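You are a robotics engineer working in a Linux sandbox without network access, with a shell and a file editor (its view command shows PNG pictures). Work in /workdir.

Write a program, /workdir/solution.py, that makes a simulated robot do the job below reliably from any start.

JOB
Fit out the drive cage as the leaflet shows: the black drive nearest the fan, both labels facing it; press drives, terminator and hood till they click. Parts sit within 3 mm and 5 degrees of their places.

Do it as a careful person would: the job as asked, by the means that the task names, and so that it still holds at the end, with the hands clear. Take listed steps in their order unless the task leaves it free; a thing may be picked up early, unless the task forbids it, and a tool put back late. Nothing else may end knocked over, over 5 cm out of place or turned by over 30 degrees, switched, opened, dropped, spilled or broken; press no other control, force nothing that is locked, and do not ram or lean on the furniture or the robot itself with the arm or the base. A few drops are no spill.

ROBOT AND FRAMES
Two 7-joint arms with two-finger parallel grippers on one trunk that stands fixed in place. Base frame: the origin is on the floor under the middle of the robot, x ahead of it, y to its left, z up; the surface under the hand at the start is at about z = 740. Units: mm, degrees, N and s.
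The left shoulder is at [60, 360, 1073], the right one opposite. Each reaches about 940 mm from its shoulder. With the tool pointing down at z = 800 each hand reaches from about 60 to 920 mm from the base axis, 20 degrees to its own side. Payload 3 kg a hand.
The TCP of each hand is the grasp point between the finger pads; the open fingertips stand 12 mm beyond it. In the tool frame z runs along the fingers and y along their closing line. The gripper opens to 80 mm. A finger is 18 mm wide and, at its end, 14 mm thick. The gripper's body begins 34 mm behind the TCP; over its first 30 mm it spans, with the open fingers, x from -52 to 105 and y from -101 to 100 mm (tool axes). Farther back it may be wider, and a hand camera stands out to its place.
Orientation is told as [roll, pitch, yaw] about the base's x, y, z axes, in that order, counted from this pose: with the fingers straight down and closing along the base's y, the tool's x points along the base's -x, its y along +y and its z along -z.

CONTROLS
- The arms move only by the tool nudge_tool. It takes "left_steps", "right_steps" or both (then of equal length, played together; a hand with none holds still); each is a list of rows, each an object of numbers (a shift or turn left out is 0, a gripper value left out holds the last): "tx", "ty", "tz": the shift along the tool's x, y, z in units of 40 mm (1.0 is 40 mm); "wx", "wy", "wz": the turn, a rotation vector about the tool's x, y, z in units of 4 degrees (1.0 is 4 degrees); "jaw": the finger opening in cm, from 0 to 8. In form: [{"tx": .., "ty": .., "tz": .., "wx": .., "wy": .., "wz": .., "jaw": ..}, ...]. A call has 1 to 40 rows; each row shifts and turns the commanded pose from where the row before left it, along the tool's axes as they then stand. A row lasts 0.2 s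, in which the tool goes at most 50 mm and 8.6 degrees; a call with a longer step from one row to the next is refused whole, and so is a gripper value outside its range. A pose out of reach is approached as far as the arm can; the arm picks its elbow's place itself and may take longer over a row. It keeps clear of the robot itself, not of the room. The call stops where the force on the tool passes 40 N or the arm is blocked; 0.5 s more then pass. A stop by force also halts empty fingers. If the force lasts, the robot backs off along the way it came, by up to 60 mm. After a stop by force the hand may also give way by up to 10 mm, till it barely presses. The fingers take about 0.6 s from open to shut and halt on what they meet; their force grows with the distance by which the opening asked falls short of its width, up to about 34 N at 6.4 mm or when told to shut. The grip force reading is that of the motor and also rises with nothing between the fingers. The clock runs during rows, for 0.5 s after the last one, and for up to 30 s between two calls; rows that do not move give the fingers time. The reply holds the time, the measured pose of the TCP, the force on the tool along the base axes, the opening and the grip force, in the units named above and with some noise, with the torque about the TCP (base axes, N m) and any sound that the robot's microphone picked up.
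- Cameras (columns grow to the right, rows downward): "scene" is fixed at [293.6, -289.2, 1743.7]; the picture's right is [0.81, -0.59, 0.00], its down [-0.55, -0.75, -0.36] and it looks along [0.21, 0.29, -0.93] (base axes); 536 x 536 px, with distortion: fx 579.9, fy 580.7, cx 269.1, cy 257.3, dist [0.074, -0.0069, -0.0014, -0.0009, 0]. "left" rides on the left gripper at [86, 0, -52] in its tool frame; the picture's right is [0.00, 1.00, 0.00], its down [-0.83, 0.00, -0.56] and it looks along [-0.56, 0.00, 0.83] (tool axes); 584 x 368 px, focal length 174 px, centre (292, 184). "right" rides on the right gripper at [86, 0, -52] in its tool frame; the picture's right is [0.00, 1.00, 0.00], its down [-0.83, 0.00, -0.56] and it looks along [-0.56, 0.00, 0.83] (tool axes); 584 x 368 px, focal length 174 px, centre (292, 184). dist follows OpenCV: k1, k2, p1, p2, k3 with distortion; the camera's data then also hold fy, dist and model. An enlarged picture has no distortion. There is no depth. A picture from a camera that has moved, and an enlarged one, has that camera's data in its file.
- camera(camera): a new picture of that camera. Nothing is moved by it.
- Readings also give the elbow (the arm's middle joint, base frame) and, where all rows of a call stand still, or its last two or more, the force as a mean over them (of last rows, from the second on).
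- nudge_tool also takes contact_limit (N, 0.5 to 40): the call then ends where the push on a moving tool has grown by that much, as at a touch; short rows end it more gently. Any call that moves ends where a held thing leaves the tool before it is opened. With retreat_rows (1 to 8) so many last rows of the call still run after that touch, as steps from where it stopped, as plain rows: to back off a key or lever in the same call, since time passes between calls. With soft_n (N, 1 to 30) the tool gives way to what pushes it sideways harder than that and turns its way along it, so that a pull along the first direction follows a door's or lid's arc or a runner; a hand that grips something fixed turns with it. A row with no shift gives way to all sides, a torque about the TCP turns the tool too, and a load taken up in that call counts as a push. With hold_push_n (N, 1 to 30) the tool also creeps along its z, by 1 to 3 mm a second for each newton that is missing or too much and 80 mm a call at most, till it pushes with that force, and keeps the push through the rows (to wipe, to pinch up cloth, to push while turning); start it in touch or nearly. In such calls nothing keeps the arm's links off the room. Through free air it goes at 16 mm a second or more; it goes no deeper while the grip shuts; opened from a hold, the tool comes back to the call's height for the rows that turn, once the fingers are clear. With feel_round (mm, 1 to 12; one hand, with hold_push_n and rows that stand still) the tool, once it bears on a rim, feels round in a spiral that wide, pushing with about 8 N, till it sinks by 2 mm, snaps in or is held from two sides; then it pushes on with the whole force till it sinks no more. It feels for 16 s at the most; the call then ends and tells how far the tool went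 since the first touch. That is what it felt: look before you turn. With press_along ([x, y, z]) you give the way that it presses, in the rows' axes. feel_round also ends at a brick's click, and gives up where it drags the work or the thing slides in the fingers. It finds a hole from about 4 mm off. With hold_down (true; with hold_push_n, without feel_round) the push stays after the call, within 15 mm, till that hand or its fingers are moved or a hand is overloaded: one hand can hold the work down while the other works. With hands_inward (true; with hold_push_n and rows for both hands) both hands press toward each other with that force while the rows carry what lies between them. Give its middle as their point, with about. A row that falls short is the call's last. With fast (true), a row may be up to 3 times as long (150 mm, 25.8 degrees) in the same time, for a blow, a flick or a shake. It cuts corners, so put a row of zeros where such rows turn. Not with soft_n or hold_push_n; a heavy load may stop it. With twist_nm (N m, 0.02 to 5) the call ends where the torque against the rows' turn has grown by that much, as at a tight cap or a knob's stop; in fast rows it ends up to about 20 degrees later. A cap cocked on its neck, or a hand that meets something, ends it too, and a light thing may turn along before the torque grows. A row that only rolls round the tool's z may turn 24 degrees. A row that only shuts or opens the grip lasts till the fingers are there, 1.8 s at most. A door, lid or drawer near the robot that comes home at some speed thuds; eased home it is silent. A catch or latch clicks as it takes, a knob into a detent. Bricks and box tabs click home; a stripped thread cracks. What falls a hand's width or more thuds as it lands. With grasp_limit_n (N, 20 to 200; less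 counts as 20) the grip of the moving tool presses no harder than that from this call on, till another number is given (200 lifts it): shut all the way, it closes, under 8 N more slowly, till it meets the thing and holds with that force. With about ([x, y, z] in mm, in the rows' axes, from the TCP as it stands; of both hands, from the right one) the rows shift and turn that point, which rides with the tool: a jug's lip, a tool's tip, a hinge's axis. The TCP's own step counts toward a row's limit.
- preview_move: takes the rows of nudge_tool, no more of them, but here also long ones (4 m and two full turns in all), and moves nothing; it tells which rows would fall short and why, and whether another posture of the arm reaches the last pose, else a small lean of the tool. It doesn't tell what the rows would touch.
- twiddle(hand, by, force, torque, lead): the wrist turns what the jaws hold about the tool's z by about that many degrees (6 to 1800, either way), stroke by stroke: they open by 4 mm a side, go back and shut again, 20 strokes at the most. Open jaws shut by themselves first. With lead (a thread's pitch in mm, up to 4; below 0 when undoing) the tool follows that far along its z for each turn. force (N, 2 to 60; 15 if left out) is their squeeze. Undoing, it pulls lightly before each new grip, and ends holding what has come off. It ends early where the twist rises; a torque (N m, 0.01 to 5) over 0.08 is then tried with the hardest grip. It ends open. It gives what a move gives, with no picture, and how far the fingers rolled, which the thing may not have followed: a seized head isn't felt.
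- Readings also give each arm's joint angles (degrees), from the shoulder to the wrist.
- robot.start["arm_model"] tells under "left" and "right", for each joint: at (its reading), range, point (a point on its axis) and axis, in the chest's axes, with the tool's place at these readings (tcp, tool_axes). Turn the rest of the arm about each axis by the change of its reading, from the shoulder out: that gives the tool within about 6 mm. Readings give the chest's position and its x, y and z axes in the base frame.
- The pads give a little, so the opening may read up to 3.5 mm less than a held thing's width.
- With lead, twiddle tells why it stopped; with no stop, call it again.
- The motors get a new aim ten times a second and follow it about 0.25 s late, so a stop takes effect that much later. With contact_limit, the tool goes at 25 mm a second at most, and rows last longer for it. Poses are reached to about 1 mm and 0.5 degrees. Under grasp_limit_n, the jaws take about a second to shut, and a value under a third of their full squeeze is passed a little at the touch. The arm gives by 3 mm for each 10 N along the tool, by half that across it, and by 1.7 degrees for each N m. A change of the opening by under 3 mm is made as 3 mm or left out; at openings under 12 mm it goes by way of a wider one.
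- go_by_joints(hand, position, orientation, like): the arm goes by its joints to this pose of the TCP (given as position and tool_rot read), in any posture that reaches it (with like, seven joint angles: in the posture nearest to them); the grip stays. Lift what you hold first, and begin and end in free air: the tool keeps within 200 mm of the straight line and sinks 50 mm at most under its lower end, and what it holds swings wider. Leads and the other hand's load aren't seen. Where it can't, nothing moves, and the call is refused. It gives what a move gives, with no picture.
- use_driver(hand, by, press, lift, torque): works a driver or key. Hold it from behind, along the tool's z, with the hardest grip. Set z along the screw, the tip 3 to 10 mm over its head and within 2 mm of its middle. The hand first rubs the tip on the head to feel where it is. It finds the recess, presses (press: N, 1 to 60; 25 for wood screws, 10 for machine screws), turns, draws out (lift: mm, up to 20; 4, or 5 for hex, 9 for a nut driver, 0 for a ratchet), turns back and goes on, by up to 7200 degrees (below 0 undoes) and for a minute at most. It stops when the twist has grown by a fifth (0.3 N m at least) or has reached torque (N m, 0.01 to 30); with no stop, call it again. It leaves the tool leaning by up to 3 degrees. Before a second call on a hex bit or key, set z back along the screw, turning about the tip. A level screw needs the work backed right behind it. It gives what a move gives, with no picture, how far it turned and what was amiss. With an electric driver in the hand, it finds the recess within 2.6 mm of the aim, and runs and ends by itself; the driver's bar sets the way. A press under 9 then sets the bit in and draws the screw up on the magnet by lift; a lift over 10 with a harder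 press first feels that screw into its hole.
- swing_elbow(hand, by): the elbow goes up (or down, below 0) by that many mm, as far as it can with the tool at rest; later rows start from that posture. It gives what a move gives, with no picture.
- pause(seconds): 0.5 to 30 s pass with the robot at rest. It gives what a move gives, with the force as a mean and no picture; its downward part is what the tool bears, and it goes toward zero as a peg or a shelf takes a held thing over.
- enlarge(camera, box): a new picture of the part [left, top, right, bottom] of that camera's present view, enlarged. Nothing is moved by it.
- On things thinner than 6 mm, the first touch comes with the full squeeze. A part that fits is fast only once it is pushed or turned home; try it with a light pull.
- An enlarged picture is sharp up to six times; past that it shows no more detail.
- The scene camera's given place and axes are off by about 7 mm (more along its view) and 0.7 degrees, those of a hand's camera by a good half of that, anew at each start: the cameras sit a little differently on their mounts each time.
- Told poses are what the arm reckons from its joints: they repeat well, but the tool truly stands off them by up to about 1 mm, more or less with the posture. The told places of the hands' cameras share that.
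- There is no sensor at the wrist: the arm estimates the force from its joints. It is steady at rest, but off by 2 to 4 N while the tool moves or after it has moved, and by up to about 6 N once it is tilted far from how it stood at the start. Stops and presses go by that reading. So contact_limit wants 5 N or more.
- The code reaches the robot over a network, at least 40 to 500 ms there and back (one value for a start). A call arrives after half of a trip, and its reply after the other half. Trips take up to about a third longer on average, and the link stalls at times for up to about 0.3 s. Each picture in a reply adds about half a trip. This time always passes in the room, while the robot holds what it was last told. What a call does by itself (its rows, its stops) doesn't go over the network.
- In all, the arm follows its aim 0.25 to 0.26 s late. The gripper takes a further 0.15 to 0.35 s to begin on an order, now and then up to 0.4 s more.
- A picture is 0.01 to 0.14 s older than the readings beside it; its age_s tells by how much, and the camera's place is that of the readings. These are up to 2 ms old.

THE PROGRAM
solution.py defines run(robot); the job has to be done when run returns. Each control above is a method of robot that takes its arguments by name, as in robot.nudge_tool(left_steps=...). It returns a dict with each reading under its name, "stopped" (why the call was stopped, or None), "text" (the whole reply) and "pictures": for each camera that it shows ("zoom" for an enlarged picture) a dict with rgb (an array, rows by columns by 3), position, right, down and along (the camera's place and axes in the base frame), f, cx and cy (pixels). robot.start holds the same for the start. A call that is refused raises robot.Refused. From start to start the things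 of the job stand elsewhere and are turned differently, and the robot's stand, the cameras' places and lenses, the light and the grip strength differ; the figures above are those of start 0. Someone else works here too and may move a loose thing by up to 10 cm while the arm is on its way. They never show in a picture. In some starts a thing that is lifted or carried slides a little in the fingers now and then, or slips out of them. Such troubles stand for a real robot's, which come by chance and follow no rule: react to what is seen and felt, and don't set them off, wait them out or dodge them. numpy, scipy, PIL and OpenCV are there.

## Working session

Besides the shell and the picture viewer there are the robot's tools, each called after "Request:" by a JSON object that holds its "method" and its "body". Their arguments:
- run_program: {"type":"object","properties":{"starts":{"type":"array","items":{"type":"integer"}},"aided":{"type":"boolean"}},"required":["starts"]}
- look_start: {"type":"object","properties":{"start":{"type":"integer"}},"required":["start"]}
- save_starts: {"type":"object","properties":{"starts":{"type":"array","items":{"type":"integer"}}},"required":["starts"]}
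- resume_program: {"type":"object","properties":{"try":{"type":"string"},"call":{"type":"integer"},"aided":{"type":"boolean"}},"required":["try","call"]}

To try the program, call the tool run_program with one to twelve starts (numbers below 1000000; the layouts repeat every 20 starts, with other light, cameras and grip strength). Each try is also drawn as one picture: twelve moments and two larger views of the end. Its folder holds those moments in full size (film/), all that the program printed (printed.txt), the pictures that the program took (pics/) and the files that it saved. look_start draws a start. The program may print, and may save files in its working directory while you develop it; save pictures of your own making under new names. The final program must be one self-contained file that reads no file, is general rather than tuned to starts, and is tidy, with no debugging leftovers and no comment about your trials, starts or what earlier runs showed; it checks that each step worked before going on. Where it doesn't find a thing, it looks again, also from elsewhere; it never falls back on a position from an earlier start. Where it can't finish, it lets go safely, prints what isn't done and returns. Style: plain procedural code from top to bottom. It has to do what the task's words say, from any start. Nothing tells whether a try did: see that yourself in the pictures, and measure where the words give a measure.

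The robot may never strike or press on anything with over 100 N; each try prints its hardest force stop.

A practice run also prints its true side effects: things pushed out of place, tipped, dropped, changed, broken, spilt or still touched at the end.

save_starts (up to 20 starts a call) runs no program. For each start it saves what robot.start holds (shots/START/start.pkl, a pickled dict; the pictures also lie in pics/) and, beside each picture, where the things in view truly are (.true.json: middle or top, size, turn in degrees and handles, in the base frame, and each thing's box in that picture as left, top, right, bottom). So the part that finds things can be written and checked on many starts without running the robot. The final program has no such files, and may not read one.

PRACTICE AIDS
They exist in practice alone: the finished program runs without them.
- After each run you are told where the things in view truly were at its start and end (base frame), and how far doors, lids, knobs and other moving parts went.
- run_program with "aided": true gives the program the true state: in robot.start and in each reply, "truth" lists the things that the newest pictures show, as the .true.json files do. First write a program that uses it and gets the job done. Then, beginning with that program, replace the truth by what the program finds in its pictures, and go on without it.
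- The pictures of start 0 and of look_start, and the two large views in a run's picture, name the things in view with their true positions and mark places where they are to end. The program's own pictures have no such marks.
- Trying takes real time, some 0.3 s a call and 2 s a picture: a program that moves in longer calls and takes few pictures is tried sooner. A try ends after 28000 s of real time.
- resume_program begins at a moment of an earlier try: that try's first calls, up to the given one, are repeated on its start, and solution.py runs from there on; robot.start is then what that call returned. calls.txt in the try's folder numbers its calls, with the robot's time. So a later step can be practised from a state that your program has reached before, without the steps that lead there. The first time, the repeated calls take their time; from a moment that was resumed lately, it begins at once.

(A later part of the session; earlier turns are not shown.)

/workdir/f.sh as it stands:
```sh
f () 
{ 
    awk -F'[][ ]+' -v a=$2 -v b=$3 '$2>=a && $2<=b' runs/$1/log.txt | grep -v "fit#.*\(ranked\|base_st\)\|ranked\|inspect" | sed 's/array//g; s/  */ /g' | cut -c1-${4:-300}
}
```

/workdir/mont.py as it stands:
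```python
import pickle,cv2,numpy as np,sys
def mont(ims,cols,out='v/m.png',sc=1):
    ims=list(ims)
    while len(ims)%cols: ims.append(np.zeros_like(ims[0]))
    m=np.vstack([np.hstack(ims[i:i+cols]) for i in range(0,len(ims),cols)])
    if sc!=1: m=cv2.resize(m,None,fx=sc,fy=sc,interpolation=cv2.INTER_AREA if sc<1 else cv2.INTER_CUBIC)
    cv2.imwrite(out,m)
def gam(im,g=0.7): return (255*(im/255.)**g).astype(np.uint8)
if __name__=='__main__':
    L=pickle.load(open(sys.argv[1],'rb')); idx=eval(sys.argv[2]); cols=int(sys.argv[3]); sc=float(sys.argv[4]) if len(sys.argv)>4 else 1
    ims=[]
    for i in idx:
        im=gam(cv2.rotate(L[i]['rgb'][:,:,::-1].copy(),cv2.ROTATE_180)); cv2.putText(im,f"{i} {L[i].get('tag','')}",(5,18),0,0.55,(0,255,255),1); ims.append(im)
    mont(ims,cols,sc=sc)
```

```bash
cd /workdir && . ./f.sh; f 032_start10 160 210 230; echo; f 032_start14 484 500 230; cat st.py; cat ov.py | head -40
```

```text
[161 371] seek -> err [-0.35 0.08 0.14] tilt 90/90 at [657. 624. 756.] zrow [0.01 1. 0. ]
[161 371] next_leg -> ('', 'left', 'cost', 12.6, 'w', 8, 'skew', ([ 0., -0., 0.]), 'lean', [52, 38], 'to', 'rail holder', ([-26.1, 38.1, 9.6, 0. , 0. , 0. ]), 'tool on part', ([ 0. , 17.79, 99.08, 0. , -37.85, -90. ]))
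[164 379] fit#62 check_part rail pic58 f=568 share=0.87 d= [ 0.21 0.11 0. -0. -0. 0.01]
[164 379] fit#63 check_part rail pic58 f=568 share=0.87 d= [ 0.3 0.09 0.37 -0.38 -0.39 0.03]
[167 389] fit#64 check_part rail pic59 f=337 share=0.91 d= [-0.13 -0.01 0. -0. -0.01 -0.06]
[167 389] fit#65 check_part rail pic59 f=337 share=0.91 d= [-0. 0.07 0.06 -0.4 -0.67 -0.03]
[172 397] way_up -> [0.01 0. 1. ]
[175 404] pick -> ('left', 'w', 7.5, 'F', [0.2, 0.6, -0.6], ([ 0. , 14.15, 98.56, 0. , -37.86, -90. ]), 'sag', 1, [-34, 54, -6, 79, 50, 82, 42])
[178 418] fit#66 measure rail pic60 f=174 share=0.61 d= [-0.37 -0. 0.9 -0.07 0.56 -0.03]
[178 418] fit#67 measure rail pic60 f=174 share=0.72 d= [-1. 0.04 1.25 -0.08 -0.07 -0.92]
[178 418] fit#68 measure rail pic60 f=174 share=0.70 d= [-1.38 0.12 1.5 -0.06 -0.5 -2.8 ]
[178 418] measure -> err [-1.1 0.6 1.16] tilt 0/0 at [ 634. 369. 1001.] zrow [0. 0. 1.]
[181 428] fit#70 measure rail pic61 f=174 share=0.51 d= [-0.6 0.13 0.61 -0.16 0.34 0.03]
[181 428] fit#71 measure rail pic61 f=174 share=0.51 d= [-1.41 0.13 1.04 -0.18 -0.46 0.25]
[181 428] fit#72 measure rail pic61 f=174 share=0.63 d= [-2.93 0.25 1.99 -0.07 -2.11 -3.21]
[181 428] measure -> err [-2.17 0.76 1.81] tilt 2/0 at [634. 369. 867.] zrow [0. 0.04 1. ]
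[183 431] align -> (([ 0.22, 0.18, 43.53, -0.11, -0.21, -0.11]), 'sag', 6, [-17, 48, 21, 75, -8, 99, -166])
[184 433] nudge left 22 7 F [0.5, 1.3, 0.9] w 7.5 z 879.7 TOUCH 
[184 433] sink -> 33.0
[186 435] fit#74 measure rail pic62 f=174 share=0.62 d= [-0.16 0.02 0.33 0.02 -0.33 0.11]
[186 435] fit#75 measure rail pic62 f=174 share=0.62 d= [-0.91 0.04 0.9 -0.01 -1.24 0.12]
[186 435] fit#76 measure rail pic62 f=174 share=0.62 d= [-1.06 0.05 1.03 -0.02 -1.44 0.1 ]
[186 435] measure -> err [-2.18 0.25 1.91] tilt 0/2 at [635. 369. 868.] zrow [0. 0. 1.]
[189 439] align -> (([ 0.42, 0.14, 44.26, 0.28, -0.15, 0. ]), 'sag', 5, [-17, 48, 21, 75, -8, 99, -166])
[190 441] nudge left 22 7 F [-0.7, 0.5, 0.1] w 7.5 z 881.5 TOUCH 
[190 441] sink -> 34.9
[192 443] fit#78 measure rail pic63 f=174 share=0.61 d= [ 0.05 -0.06 0.54 0.01 -0.32 0.07]
[192 443] fit#79 measure rail pic63 f=174 share=0.61 d= [-0.83 -0.05 1.22 -0.05 -1.41 0.01]
[192 443] fit#80 measure rail pic63 f=174 share=0.59 d= [-1.28 -0.05 1.59 -0.05 -2. 0. ]
[192 443] measure -> err [-2.26 1.01 2.02] tilt 0/2 at [635. 368. 867.] zrow [0. 0. 1.]
[192 443] align -> (([-0.21, 0.03, 43.76, 0.17, -0.15, -0.06]), 'sag', 6, [-18, 48, 21, 75, -8, 99, -166])
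[193 446] nudge left 22 7 F [-0.7, 0.8, 1.1] w 7.5 z 879.7 TOUCH 
[193 446] sink -> 33.4
[195 448] fit#82 measure rail pic64 f=174 share=0.60 d= [-0.17 -0.08 0.19 0.15 -0.13 0.2 ]
[195 448] fit#83 measure rail pic64 f=174 share=0.61 d= [-0.62 -0.05 0.53 0.14 -0.67 0.25]
[195 448] fit#84 measure rail pic64 f=174 share=0.61 d= [-0.98 -0.05 0.8 0.13 -1.1 0.24]
[195 448] measure -> err [-2.42 1.4 2.31] tilt 0/2 at [635. 368. 867.] zrow [0. 0. 1.]
[196 449] align -> (([ 0.2 , -0. , 43.72, -0.02, -0.03, 0.09]), 'sag', 5, [-18, 48, 21, 75, -8, 99, -166])
[197 452] nudge left 22 7 F [1.2, 1.2, 0.4] w 7.5 z 879.6 TOUCH 
[197 452] sink -> 33.0
[199 454] fit#86 measure rail pic65 f=174 share=0.61 d= [ 0.14 0.26 0.26 0.06 -0.32 0.12]
[199 454] fit#87 measure rail pic65 f=174 share=0.62 d= [-0.24 0.28 0.56 0.06 -0.8 0.15]
[199 454] fit#88 measure rail pic65 f=174 share=0.61 d= [-0.37 0.28 0.67 0.05 -0.97 0.15]
[199 454] measure -> err [-2.12 0.75 2.54] tilt 0/2 at [635. 370. 868.] zrow [0. 0. 1.]
[200 455] align -> (([-0.21, -0.21, 43.99, 0.18, -0.09, -0.11]), 'sag', 6, [-18, 48, 21, 75, -8, 99, -166])
[201 458] nudge left 22 7 F [-0.2, 1.4, -0.8] w 7.5 z 879.5 TOUCH 
[201 458] sink -> 32.9
[203 460] fit#90 measure rail pic66 f=174 share=0.60 d= [-0.25 -0.39 0.25 0.18 -0.12 0.12]
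[203 460] fit#91 measure rail pic66 f=174 share=0.61 d= [-0.9 -0.37 0.74 0.15 -0.91 0.1 ]
[203 460] fit#92 measure rail pic66 f=174 share=0.62 d= [-1.08 -0.36 0.87 0.16 -1.12 0.14]
[203 460] measure -> err [-2.55 0.29 2.26] tilt 0/2 at [635. 368. 867.] zrow [0. 0. 1.]
[206 463] align -> (([-0.43, -0.15, 43.61, -0.02, 0. , -0.02]), 'sag', 6, [-18, 48, 21, 75, -8, 99, -166])
[207 465] nudge left 22 7 F [-0.5, 1.1, 1.6] w 7.5 z 881.5 TOUCH 
[207 465] sink -> 35.0
[208 467] TROUBLE in insert the rail 2 does not go home
[208 467] TROUBLE in install the rail 2 does not go home
[208 467] PRINT Trouble: the rail 2 does not go home.
[208 467] put_back left

[485 1190] way_up -> [ 0. -0. 1.]
[488 1197] pick -> ('left', 'w', 32.3, 'F', [-1.9, 0.3, -1.6], ([ 10.88, 0. , 79.36, 0. , -54.18, 180. ]), 'sag', 1, [0, 29, -13, 122, 3, 65, -8])
[490 1204] fit#137 measure rail pic132 f=174 share=0.49 d= [-1.48 -0.75 -0.86 -0.17 -0.28 0.12]
[490 1204] fit#138 measure rail pic132 f=174 share=0.69 d= [-10.3 -0.07 2.17 -1. -10.74 -0.13]
[490 1204] fit#139 measure rail pic132 f=174 share=0.69 d= [-10.31 -0.08 2.21 -1. -10.78 -0.18]
[490 1204] measure -> err [-0.07 -8.99 0.68] tilt 11/0 at [ 588. 261. 1000.] zrow [ 0.19 -0.02 0.98]
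[493 1215] fit#140 measure rail pic133 f=174 share=0.66 d= [-0.24 0.51 0.24 -0.18 -0.1 -0.17]
[493 1215] fit#141 measure rail pic133 f=174 share=0.66 d= [-0.23 0.4 0.27 -0.18 -0.13 -0.52]
[493 1215] fit#142 measure rail pic133 f=174 share=0.66 d= [-0.22 0.4 0.28 -0.19 -0.14 -0.52]
[493 1215] measure -> err [-0.75 -8.22 2.4 ] tilt 0/10 at [587. 270. 866.] zrow [0.01 0. 1. ]
[496 1218] align -> (([-0.71, 0.26, 44.31, 0.11, -0.38, -0.11]), 'sag', 6, [10, 31, -21, 119, 73, 83, -149])
[497 1219] nudge left 22 7 F [0.2, -2.1, -1.4] w 32.3 z 860.8 TOUCH 
[497 1219] sink -> 35.6
[499 1221] fit#144 measure rail pic134 f=174 share=0.66 d= [-0.42 0.43 0.31 0.03 0.03 -0.07]
[499 1221] fit#145 measure rail pic134 f=174 share=0.66 d= [-0.44 0.37 0.3 0.04 0.05 -0.23]
[499 1221] fit#146 measure rail pic134 f=174 share=0.66 d= [-0.43 0.37 0.32 0.04 0.03 -0.23]
[499 1221] measure -> err [-0.84 -8.4 2.03] tilt 0/10 at [588. 269. 867.] zrow [0. 0. 1.]
from tp4 import *
import glob,re
np.set_printoptions(precision=1,suppress=True,linewidth=200)
def state(run,call):
    d=glob.glob(f'/workdir/runs/{run}*')[0];setup(int(d.split('start')[1])%20)
    S=pickle.load(open(f'{d}/state_{call}.pkl','rb'))
    for k in('ARMS','WORLD','BASE','HINTS'): globals()[k].clear();globals()[k].update(S[k])
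    NOW.update(S['keep'])
"""ov.py run fit-indices cols [scale]: overlay of logged fits"""
import pickle,sys,glob
from main import *
from mont import mont,gam
def load(run):
    d=glob.glob(f'/workdir/runs/{run}*')[0]
    return pickle.load(open(d+'/dbg.pkl','rb'))
def pic(D,n):
    p=D['pics'][n];shot=dict(rgb=cv2.imdecode(p['rgb'],1),f=p['f'],cx=p['centre'][0]+.5,cy=p['centre'][1]+.5)
    return dict(prepare(shot,p['pose'],[(solid(finger_blocks(max(p['width'],0),2)),p['tool'])]),n=n,clarity=p.get('clarity',1))
def scene(F): return [(SHAPES[n],p) for n,p in F['scene']]
def draw(pic,items,sc=1.5,text=''):
    im=cv2.resize(gam(pic['rgb'][:,:,::-1].copy()),None,fx=sc,fy=sc,interpolation=cv2.INTER_CUBIC)
    for shape,pose,scn in items:
        pts,px,n,step,w=edges_in(pic,shape,pose,scn)
        if not len(px): continue
        pl,st=matches(pic,px,n,step,5);ok=(st*np.exp(-.5*(pl/1.2)**2)).max(1)
        for p,o,ww in zip(px,ok,w):
            q=((p+.5)*sc-.5)
            cv2.circle(im,(int(q[0]*16),int(q[1]*16)),int(5+12*ww),(0,255,0) if o>.4 else (255,0,255),-1,cv2.LINE_AA,4)
    im=cv2.rotate(im,cv2.ROTATE_180);cv2.putText(im,text,(5,18),0,0.55,(0,255,255),1);return im
if __name__=='__main__':
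    D=load(sys.argv[1]);ims=[];sc=float(sys.argv[4]) if len(sys.argv)>4 else 1.5
    for g in eval(sys.argv[2]):
        if isinstance(g,str): ims.append(draw(pic(D,int(g)),[],sc,'pic'+g));continue
        Fs=[D['fits'][i] for i in np.atleast_1d(g)]
        for n in Fs[0]['pics']:
            ims.append(draw(pic(D,n),[(SHAPES[F['name']],F['pose'],scene(F)) for F in Fs if F['name']!='set'],sc,f"{g} pic{n} "+' '.join(f"{F['name']} {F['share']:.2f}" for F in Fs)))
    mont(ims,int(sys.argv[3]))
```

```bash
cd /workdir && python3 ov.py 032_start14 "[137,139,140,'133']" 2 1.4 && cp v/m.png v/a.png; python3 ov.py 032_start10 "[67,68,72,74]" 2 1.4 && cp v/m.png v/b.png; . ./f.sh; f 032_start15 196 215 230;  f 032_start12 95 140 230
```

```text
[197 429] pick -> ('left', 'w', 32.2, 'F', [-0.8, -0.3, -1.3], ([ 10.34, 0. , 74.23, 0. , -59.11, 180. ]), 'sag', 0, [-14, 35, 0, 110, -30, 57, -34])
[199 436] fit#64 measure rail pic59 f=174 share=0.53 d= [-0.73 -0.16 0.32 0.04 0.12 0.03]
[199 436] fit#65 measure rail pic59 f=174 share=0.53 d= [ -0.83 -0.3 -13.38 0.03 -0.32 -1.08]
[199 436] fit#66 measure rail pic59 f=174 share=0.70 d= [-6.07 -0.88 1.97 0.99 -6.69 0.54]
[199 436] measure -> err [-0.67 -5.2 0.15] tilt 7/0 at [ 615. 355. 1002.] zrow [0.12 0.02 0.99]
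[203 447] fit#67 measure rail pic60 f=174 share=0.71 d= [ 0.77 0.27 0.96 0.2 -0.75 0.03]
[203 447] fit#68 measure rail pic60 f=174 share=0.71 d= [-5.54 -0.91 -3.86 -1.16 6.05 -0.07]
[203 447] fit#69 measure rail pic60 f=174 share=0.71 d= [-5.61 -0.97 -3.94 -1.17 6.15 -0.27]
[203 447] measure -> err [-0.78 -4.53 1.59] tilt 1/7 at [618. 359. 868.] zrow [0.02 0. 1. ]
[205 449] align -> (([ 0.14, -0.03, 44.14, -0.12, -0.12, 0.07]), 'sag', 3, [-30, 45, 15, 94, 39, 90, -144])
[206 451] nudge left 22 7 F [-0.6, 0.4, 1.4] w 32.2 z 855.9 TOUCH 
[206 451] sink -> 35.3
[208 452] fit#71 measure rail pic61 f=174 share=0.71 d= [ 0.4 0.45 0.68 0.16 -0.53 0.03]
[208 452] fit#72 measure rail pic61 f=174 share=0.72 d= [ 0.5 0.48 0.78 0.2 -0.64 0.15]
[208 452] fit#73 measure rail pic61 f=174 share=0.72 d= [ 0.5 0.51 0.77 0.18 -0.64 0.22]
[208 452] measure -> err [-0.38 -4.67 1.25] tilt 0/8 at [618. 358. 867.] zrow [-0. -0. 1.]
[211 455] align -> (([-0.04, 0.6 , 44.04, -0.12, 0.08, 0.02]), 'sag', 4, [-30, 45, 15, 94, 39, 90, -144])
[212 457] nudge left 22 7 F [0.1, 1.1, 1.2] w 32.2 z 855.9 TOUCH 
[212 457] sink -> 34.9
[214 459] fit#75 measure rail pic62 f=174 share=0.72 d= [ 0.59 0.44 0.62 0.14 -0.48 -0.02]
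[214 459] fit#76 measure rail pic62 f=174 share=0.72 d= [ 0.7 0.49 0.7 0.15 -0.6 0.08]
[214 459] fit#77 measure rail pic62 f=174 share=0.69 d= [-5.62 -1.07 -4.22 -1.31 6.29 -0.66]
[214 459] measure -> err [-0.31 -5.3 1.4 ] tilt 0/8 at [618. 359. 867.] zrow [-0. -0. 1.]
[ 95 177] nudge left 14 8 F [-1.2, 1.5, -0.1] w 43.7 z 755.7 TOUCH 
[ 96 178] way_up -> [-0.02 -0. 1. ]
[ 99 185] pick -> ('left', 'w', 32.6, 'F', [0.9, -0.5, -0.3], ([ 6.25, 0. , 84.26, 0. , -54.26, 180. ]), 'sag', 1, [-4, 37, -3, 109, 60, 52, 43])
[102 196] fit#33 measure rail pic37 f=174 share=0.52 d= [-1.79 0.15 -0.85 0.19 0.72 0.08]
[102 196] fit#34 measure rail pic37 f=174 share=0.50 d= [-1.72 0.33 -1. 0.28 0.87 2.93]
[102 196] fit#35 measure rail pic37 f=174 share=0.62 d= [-12.8 1.71 -6.39 0.26 1.57 0.23]
[102 196] measure -> err [-0.47 0.01 1.18] tilt 1/2 at [ 718. 264. 1000.] zrow [-0.01 0.01 1. ]
[106 206] fit#36 measure rail pic38 f=174 share=0.55 d= [-1.2 0.35 -5.88 0.13 0.41 -0.07]
[106 206] fit#37 measure rail pic38 f=174 share=0.62 d= [ -2.3 0.43 -14.18 0.09 0.8 0.46]
[106 206] fit#38 measure rail pic38 f=174 share=0.53 d= [-0.92 0.36 -6.5 0.1 1.27 -0.12]
[106 206] measure -> err [-0.5 0.11 -8.2 ] tilt 0/1 at [718. 266. 854.] zrow [-0.01 0. 1. ]
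[111 210] fit#40 measure rail pic39 f=174 share=0.54 d= [ 1.14 0.24 -0.8 -0.02 0.13 0.02]
[111 210] fit#41 measure rail pic39 f=174 share=0.59 d= [-6.46 1.45 10.26 -0.87 -5.24 0.08]
[111 210] fit#42 measure rail pic39 f=174 share=0.59 d= [-6.46 1.46 10.41 -0.89 -5.41 0.17]
[111 210] measure -> err [-0.84 -4.02 1.53] tilt 5/0 at [716. 261. 878.] zrow [ 0.09 -0.01 1. ]
[117 216] fit#44 measure rail pic40 f=174 share=0.63 d= [-0.12 -0.43 -0.33 0.18 0. -0.13]
[117 216] fit#45 measure rail pic40 f=174 share=0.62 d= [ 1.21 -0.81 2.54 -0.17 -2.97 -0.4 ]
[117 216] fit#46 measure rail pic40 f=174 share=0.62 d= [-0.07 -0.58 -0.18 0.19 -0.15 -0.71]
[117 216] measure -> err [-0.99 -3.96 1.77] tilt 0/6 at [718. 266. 868.] zrow [-0. 0. 1.]
[117 216] align -> (([-0.08, -0.33, 44.37, 0.03, 0.12, -0.18]), 'sag', 5, [-23, 44, 21, 93, 48, 67, -127])
[118 220] nudge left 22 7 F [-0.6, 0.5, -7.0] w 32.6 z 856.4 TOUCH 
[118 220] sink -> 17.9
[120 223] fit#48 measure rail pic41 f=174 share=0.57 d= [ 4.77 -1.23 -1.59 0.58 -2.33 -0.02]
[120 223] fit#49 measure rail pic41 f=174 share=0.54 d= [ 5.34 -1.3 -2.21 0.59 -2.28 -0.35]
[120 223] fit#50 measure rail pic41 f=174 share=0.54 d= [ 5.42 -1.33 -2.21 0.6 -2.34 -0.47]
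[120 223] measure -> err [ 0.12 -0.79 -0.22] tilt 3/1 at [719. 271. 865.] zrow [0.05 0.01 1. ]
[120 223] discover rail holder
[122 229] best_match -> ('set', 6, ([817.59, 34.64, 746.99, 0.51, 0.21, 164.7 ]), 0.19)
[124 233] best_match -> ('set', 6, ([684.2 , 156.25, 744.55, -0.15, -0.06, 147.66]), 0.16)
[126 237] best_match -> ('set', 6, ([875.06, -56.76, 753.35, -0.27, 0.38, 168.86]), 0.2)
[128 241] best_match -> ('set', 6, ([826.56, 51.31, 743.86, 0.39, -0.45, 157.52]), 0.18)
[128 241] TROUBLE in discover the rail holder was not found
[128 241] TROUBLE in align the rail holder was not found
[128 241] TROUBLE in insert the rail holder was not found
[128 241] TROUBLE in install the rail holder was not found
[128 241] PRINT Trouble: the rail holder was not found.
[128 241] put_back left
[129 248] nudge left 22 F [0.1, 1.6, 1.8] w 32.6 z 945.7 {'heard': 'thud'}
[130 248] fit#52 measure rail pic46 f=174 share=0.39 d= [-1.19 -3.59 0.76 0.3 -1.78 -0.95]
[130 248] fit#53 measure rail pic46 f=174 share=0.39 d= [-0.52 -1.7 2.59 3.38 -2.48 -3.15]
[130 248] fit#54 measure rail pic46 f=174 share=0.62 d= [ 4.83 -0.19 -1.73 -4.4 24.65 0.57]
[130 248] measure -> err [0.1 0.14 0.89] tilt 71/71 at [665. 329. 930.] zrow [ 0.94 -0.06 0.33]
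[132 254] nudge left 40 8 F [1.1, 0.5, -0.8] w 32.6 z 908.0 TOUCH 
[133 255] TROUBLE in align the left hand met something on its way down
[133 255] TROUBLE in insert the left hand met something on its way down
[135 261] nudge left 40 7 F [-0.3, 0.6, -2.1] w 32.6 z 904.6 TOUCH 
[138 266] install =========== rail 2
[138 266] next_leg -> ('', 'left', 'cost', 0.8, 'w', 4, 'skew', ([ 0., 0., -0.]), 'lean', [5, 5], 'to', 'cage', ([ 51.1, 25. , 20. , 0. , 0. , 180. ]), 'tool on part', ([ -2. , 0. , 141.74, 0. , -5. , 90. ]))
```

View /workdir/v/a.png

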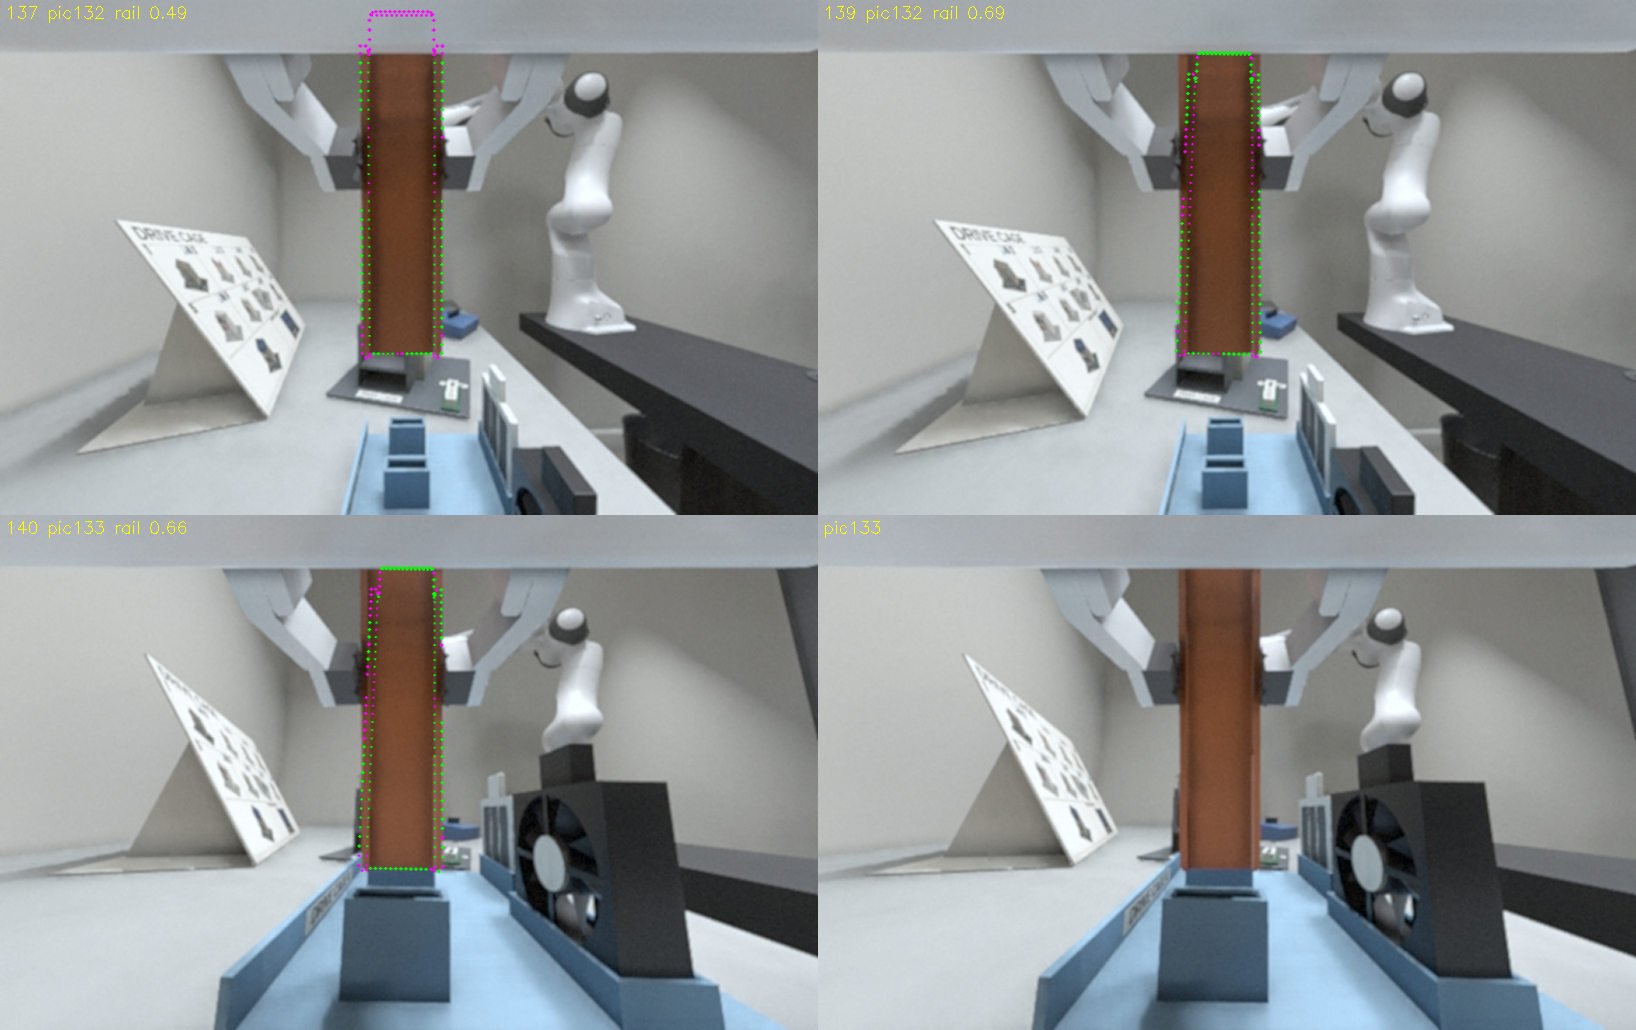

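View /workdir/v/b.png

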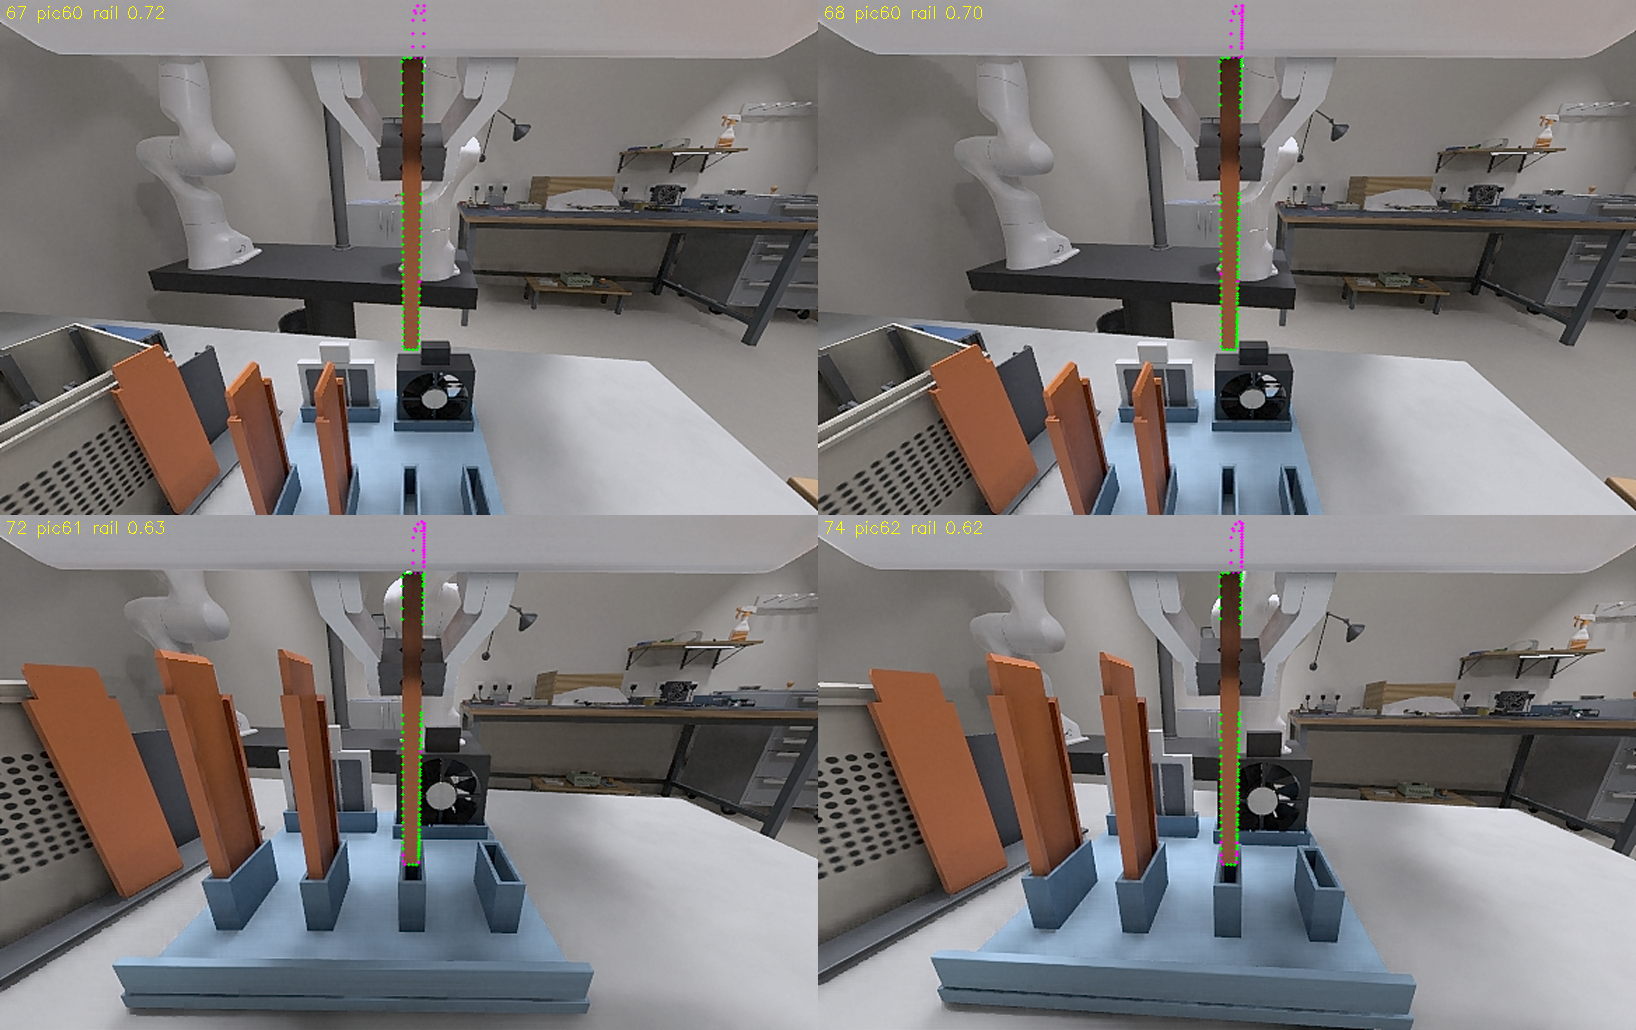

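```bash
cd /workdir && . ./f.sh; f 032_start10 83 95 230; echo; f 032_start10 358 376 230; echo; f 032_start10 474 493 230; echo;  f 032_start10 508 526 230; cat sp.py
```

```text
[ 86 169] seek -> err [-0.48 -0.33 0.41] tilt 4/5 at [637. 174. 820.] zrow [-0.08 0. 1. ]
[ 86 169] next_leg -> ('', 'left', 'cost', 6.7, 'w', 27, 'skew', ([ 0., -0., 0.]), 'lean', [1, 5], 'to', 'rail holder', ([-78.3, 38.1, 9.6, 0. , 0. , 0. ]), 'tool on part', ([ -7.75, 0. , 141.14, 0. , -5.31, 0. ]))
[ 88 182] fit#38 check_part rail pic38 f=648 share=0.78 d= [ 0.15 -0.03 -0.03 -0.12 0.03 0.1 ]
[ 88 182] fit#39 check_part rail pic38 f=648 share=0.79 d= [ 0.16 0.02 0.06 -0.24 0.07 0.03]
[ 90 187] way_up -> [0.18 0.18 0.97]
[ 94 192] TROUBLE in pick the fingers missed the rail 1
[ 94 192] TROUBLE in install the fingers missed the rail 1
[ 94 192] PRINT Trouble: the fingers missed the rail 1.
[ 94 192] install =========== rail 2
[ 94 192] next_leg -> ('', 'left', 'cost', 0.0, 'w', 4, 'skew', ([0., 0., 0.]), 'lean', [0, 0], 'to', 'cage', ([-51.1, 25. , 20. , 0. , 0. , 0. ]), 'tool on part', ([ -2., 0., 141., 0., -0., 90.]))

[359 845] seek -> err [-0.36 -0.54 0.19] tilt 4/4 at [637. 173. 820.] zrow [-0.07 0. 1. ]
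[359 845] next_leg -> ('', 'left', 'cost', 6.3, 'w', 33, 'skew', ([ 0. , 0. , -11.7]), 'lean', [1, 5], 'to', 'rail holder', ([-78.3, 38.1, 9.6, 0. , 0. , 0. ]), 'tool on part', ([ -2.58, 0. , 117.1 , 0. , -5.23, 0. ]))
[362 859] fit#147 check_part rail pic103 f=628 share=0.80 d= [-0.07 -0.16 0. -0.04 0.01 -0.09]
[362 859] fit#148 check_part rail pic103 f=628 share=0.83 d= [-0.08 0.23 0.65 -0.23 0.01 -0.03]
[365 864] fit#149 check_part rail pic104 f=505 share=0.80 d= [ 0.06 0.01 -0. -0.05 0.02 0.03]
[365 864] fit#150 check_part rail pic104 f=505 share=0.81 d= [ 0.04 0.36 0.43 -0.27 0.02 0.03]
[368 871] way_up -> [0.41 0.41 0.82]
[371 876] nudge left 20 15 F [-1.4, 0.7, 0.5] w 33.1 z 868.1 TOUCH 
[375 883] TROUBLE in pick the rail 1 does not come free
[375 883] TROUBLE in install the rail 1 does not come free
[375 883] PRINT Trouble: the rail 1 does not come free.
[375 883] install =========== rail 1
[375 883] seek rail 1

[476 1121] seek -> err [-0.98 0.82 0.01] tilt 22/23 at [631. 90. 823.] zrow [-0.35 -0.15 0.92]
[476 1121] next_leg -> ('', 'left', 'cost', 6.6, 'w', 4, 'skew', ([12.68, -0. , 0. ]), 'lean', [21, 8], 'to', 'rail holder', ([-78.3, 38.1, 9.6, 0. , 0. , 0. ]), 'tool on part', ([ -2. , 2.46, 138.45, 0. , -7.93, 90. ]))
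[480 1140] fit#180 check_part rail pic130 f=572 share=0.73 d= [ 0.79 -1.53 -0.01 -0.14 -0.11 -0.7 ]
[480 1140] fit#181 check_part rail pic130 f=572 share=0.84 d= [ 0.79 -1.53 0.27 -0.75 -0.19 -0.12]
[483 1144] fit#182 check_part rail pic131 f=507 share=0.78 d= [ 0.08 -0.26 -0. -0. 0. -0.06]
[483 1144] fit#183 check_part rail pic131 f=507 share=0.79 d= [ 0.16 -0.47 -0.41 0.04 -0.03 0.02]
[485 1149] way_up -> [0. 0.26 0.97]
[488 1158] nudge left 20 15 F [-8.8, 6.0, 3.2] w 14.5 z 879.9 TOUCH 
[492 1164] TROUBLE in pick the rail 4 does not come free
[492 1164] TROUBLE in install the rail 4 does not come free
[492 1164] PRINT Trouble: the rail 4 does not come free.
[492 1164] install =========== rail 4
[492 1164] seek rail 4

[509 1210] seek -> err [-1.44 1.23 0.67] tilt 21/21 at [629. 91. 824.] zrow [-0.32 -0.16 0.93]
[509 1210] next_leg -> ('', 'left', 'cost', 6.0, 'w', 4, 'skew', ([ 7.94, -0. , -2.71]), 'lean', [21, 1], 'to', 'rail holder', ([ 78.3, 38.1, 9.6, 0. , 0. , 180. ]), 'tool on part', ([ -2. , 4.93, 137.81, 0. , 1.02, 90. ]))
[513 1229] fit#184 check_part rail pic138 f=661 share=0.76 d= [ 0.73 -1.36 -0. -0.12 -0.13 -0.45]
[513 1229] fit#185 check_part rail pic138 f=661 share=0.83 d= [ 0.68 -1.18 0.56 -0.63 -0.19 -0. ]
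[516 1234] fit#186 check_part rail pic139 f=568 share=0.75 d= [ 0.23 -0.03 -0. 0.02 -0.02 -0.03]
[516 1234] fit#187 check_part rail pic139 f=568 share=0.76 d= [ 0.41 -0.33 -0.75 0.18 -0.08 0.03]
[521 1242] way_up -> [-0. -0.26 0.97]
[525 1253] TROUBLE in pick the fingers missed the rail 4
[525 1253] TROUBLE in install the fingers missed the rail 4
[525 1253] PRINT Trouble: the fingers missed the rail 4.
[525 1253] install =========== rail 1
[525 1253] seek rail 1
"""sp.py run call_from call_to cols scale: pictures taken between two calls (by log order)"""
from ov import *
import re
D=load(sys.argv[1]);a,b=int(sys.argv[2]),int(sys.argv[3])
d=glob.glob(f'/workdir/runs/{sys.argv[1]}*')[0]
C=[l.split() for l in open(d+'/calls.txt')];C=[int(c[0]) for c in C if c[-1] in('camera','enlarge')]
N=[i+1 for i,c in enumerate(C) if a<c<=b];print(N)
ims=[draw(pic(D,n),[],float(sys.argv[5]),f'pic{n} call{C[n-1]}') for n in N]
mont(ims,int(sys.argv[4]))
```

```bash
cd /workdir && sed -n '89,96p;368,377p;486,494p;521,527p' runs/032_start10/calls.txt | cut -c1-200; python3 ov.py 032_start10 "[39,150,183,187]" 2 1.3; ls runs/032_start10 | head -30
```

```text
89 183.6 s nudge_tool
90 187.2 s nudge_tool
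91 188.5 s nudge_tool
92 189.7 s nudge_tool
93 191.3 s nudge_tool
94 192.5 s nudge_tool
95 194.2 s nudge_tool
96 198.3 s nudge_tool
368 870.7 s nudge_tool
369 872.8 s nudge_tool
370 874.0 s nudge_tool
371 876.5 s nudge_tool
372 877.8 s nudge_tool
373 879.5 s nudge_tool
374 880.6 s nudge_tool
375 882.8 s nudge_tool
376 884.1 s nudge_tool
377 885.1 s go_by_joints
486 1155.1 s nudge_tool
487 1156.3 s nudge_tool
488 1158.1 s nudge_tool
489 1159.3 s nudge_tool
490 1161.1 s nudge_tool
491 1162.2 s nudge_tool
492 1164.4 s nudge_tool
493 1165.8 s nudge_tool
494 1169.4 s nudge_tool
521 1242.3 s nudge_tool
522 1248.2 s nudge_tool
523 1249.3 s nudge_tool
524 1251.6 s nudge_tool
525 1252.7 s nudge_tool
526 1254.3 s nudge_tool
527 1255.2 s go_by_joints
calls.txt
dbg.pkl
film
film.png
log.txt
pics
printed.txt
solution.py
state_108.pkl
state_126.pkl
state_161.pkl
state_222.pkl
state_234.pkl
state_259.pkl
state_284.pkl
state_309.pkl
state_321.pkl
state_344.pkl
state_359.pkl
state_375.pkl
state_387.pkl
state_402.pkl
state_413.pkl
state_439.pkl
state_461.pkl
state_476.pkl
state_492.pkl
state_509.pkl
state_525.pkl
state_541.pkl
```

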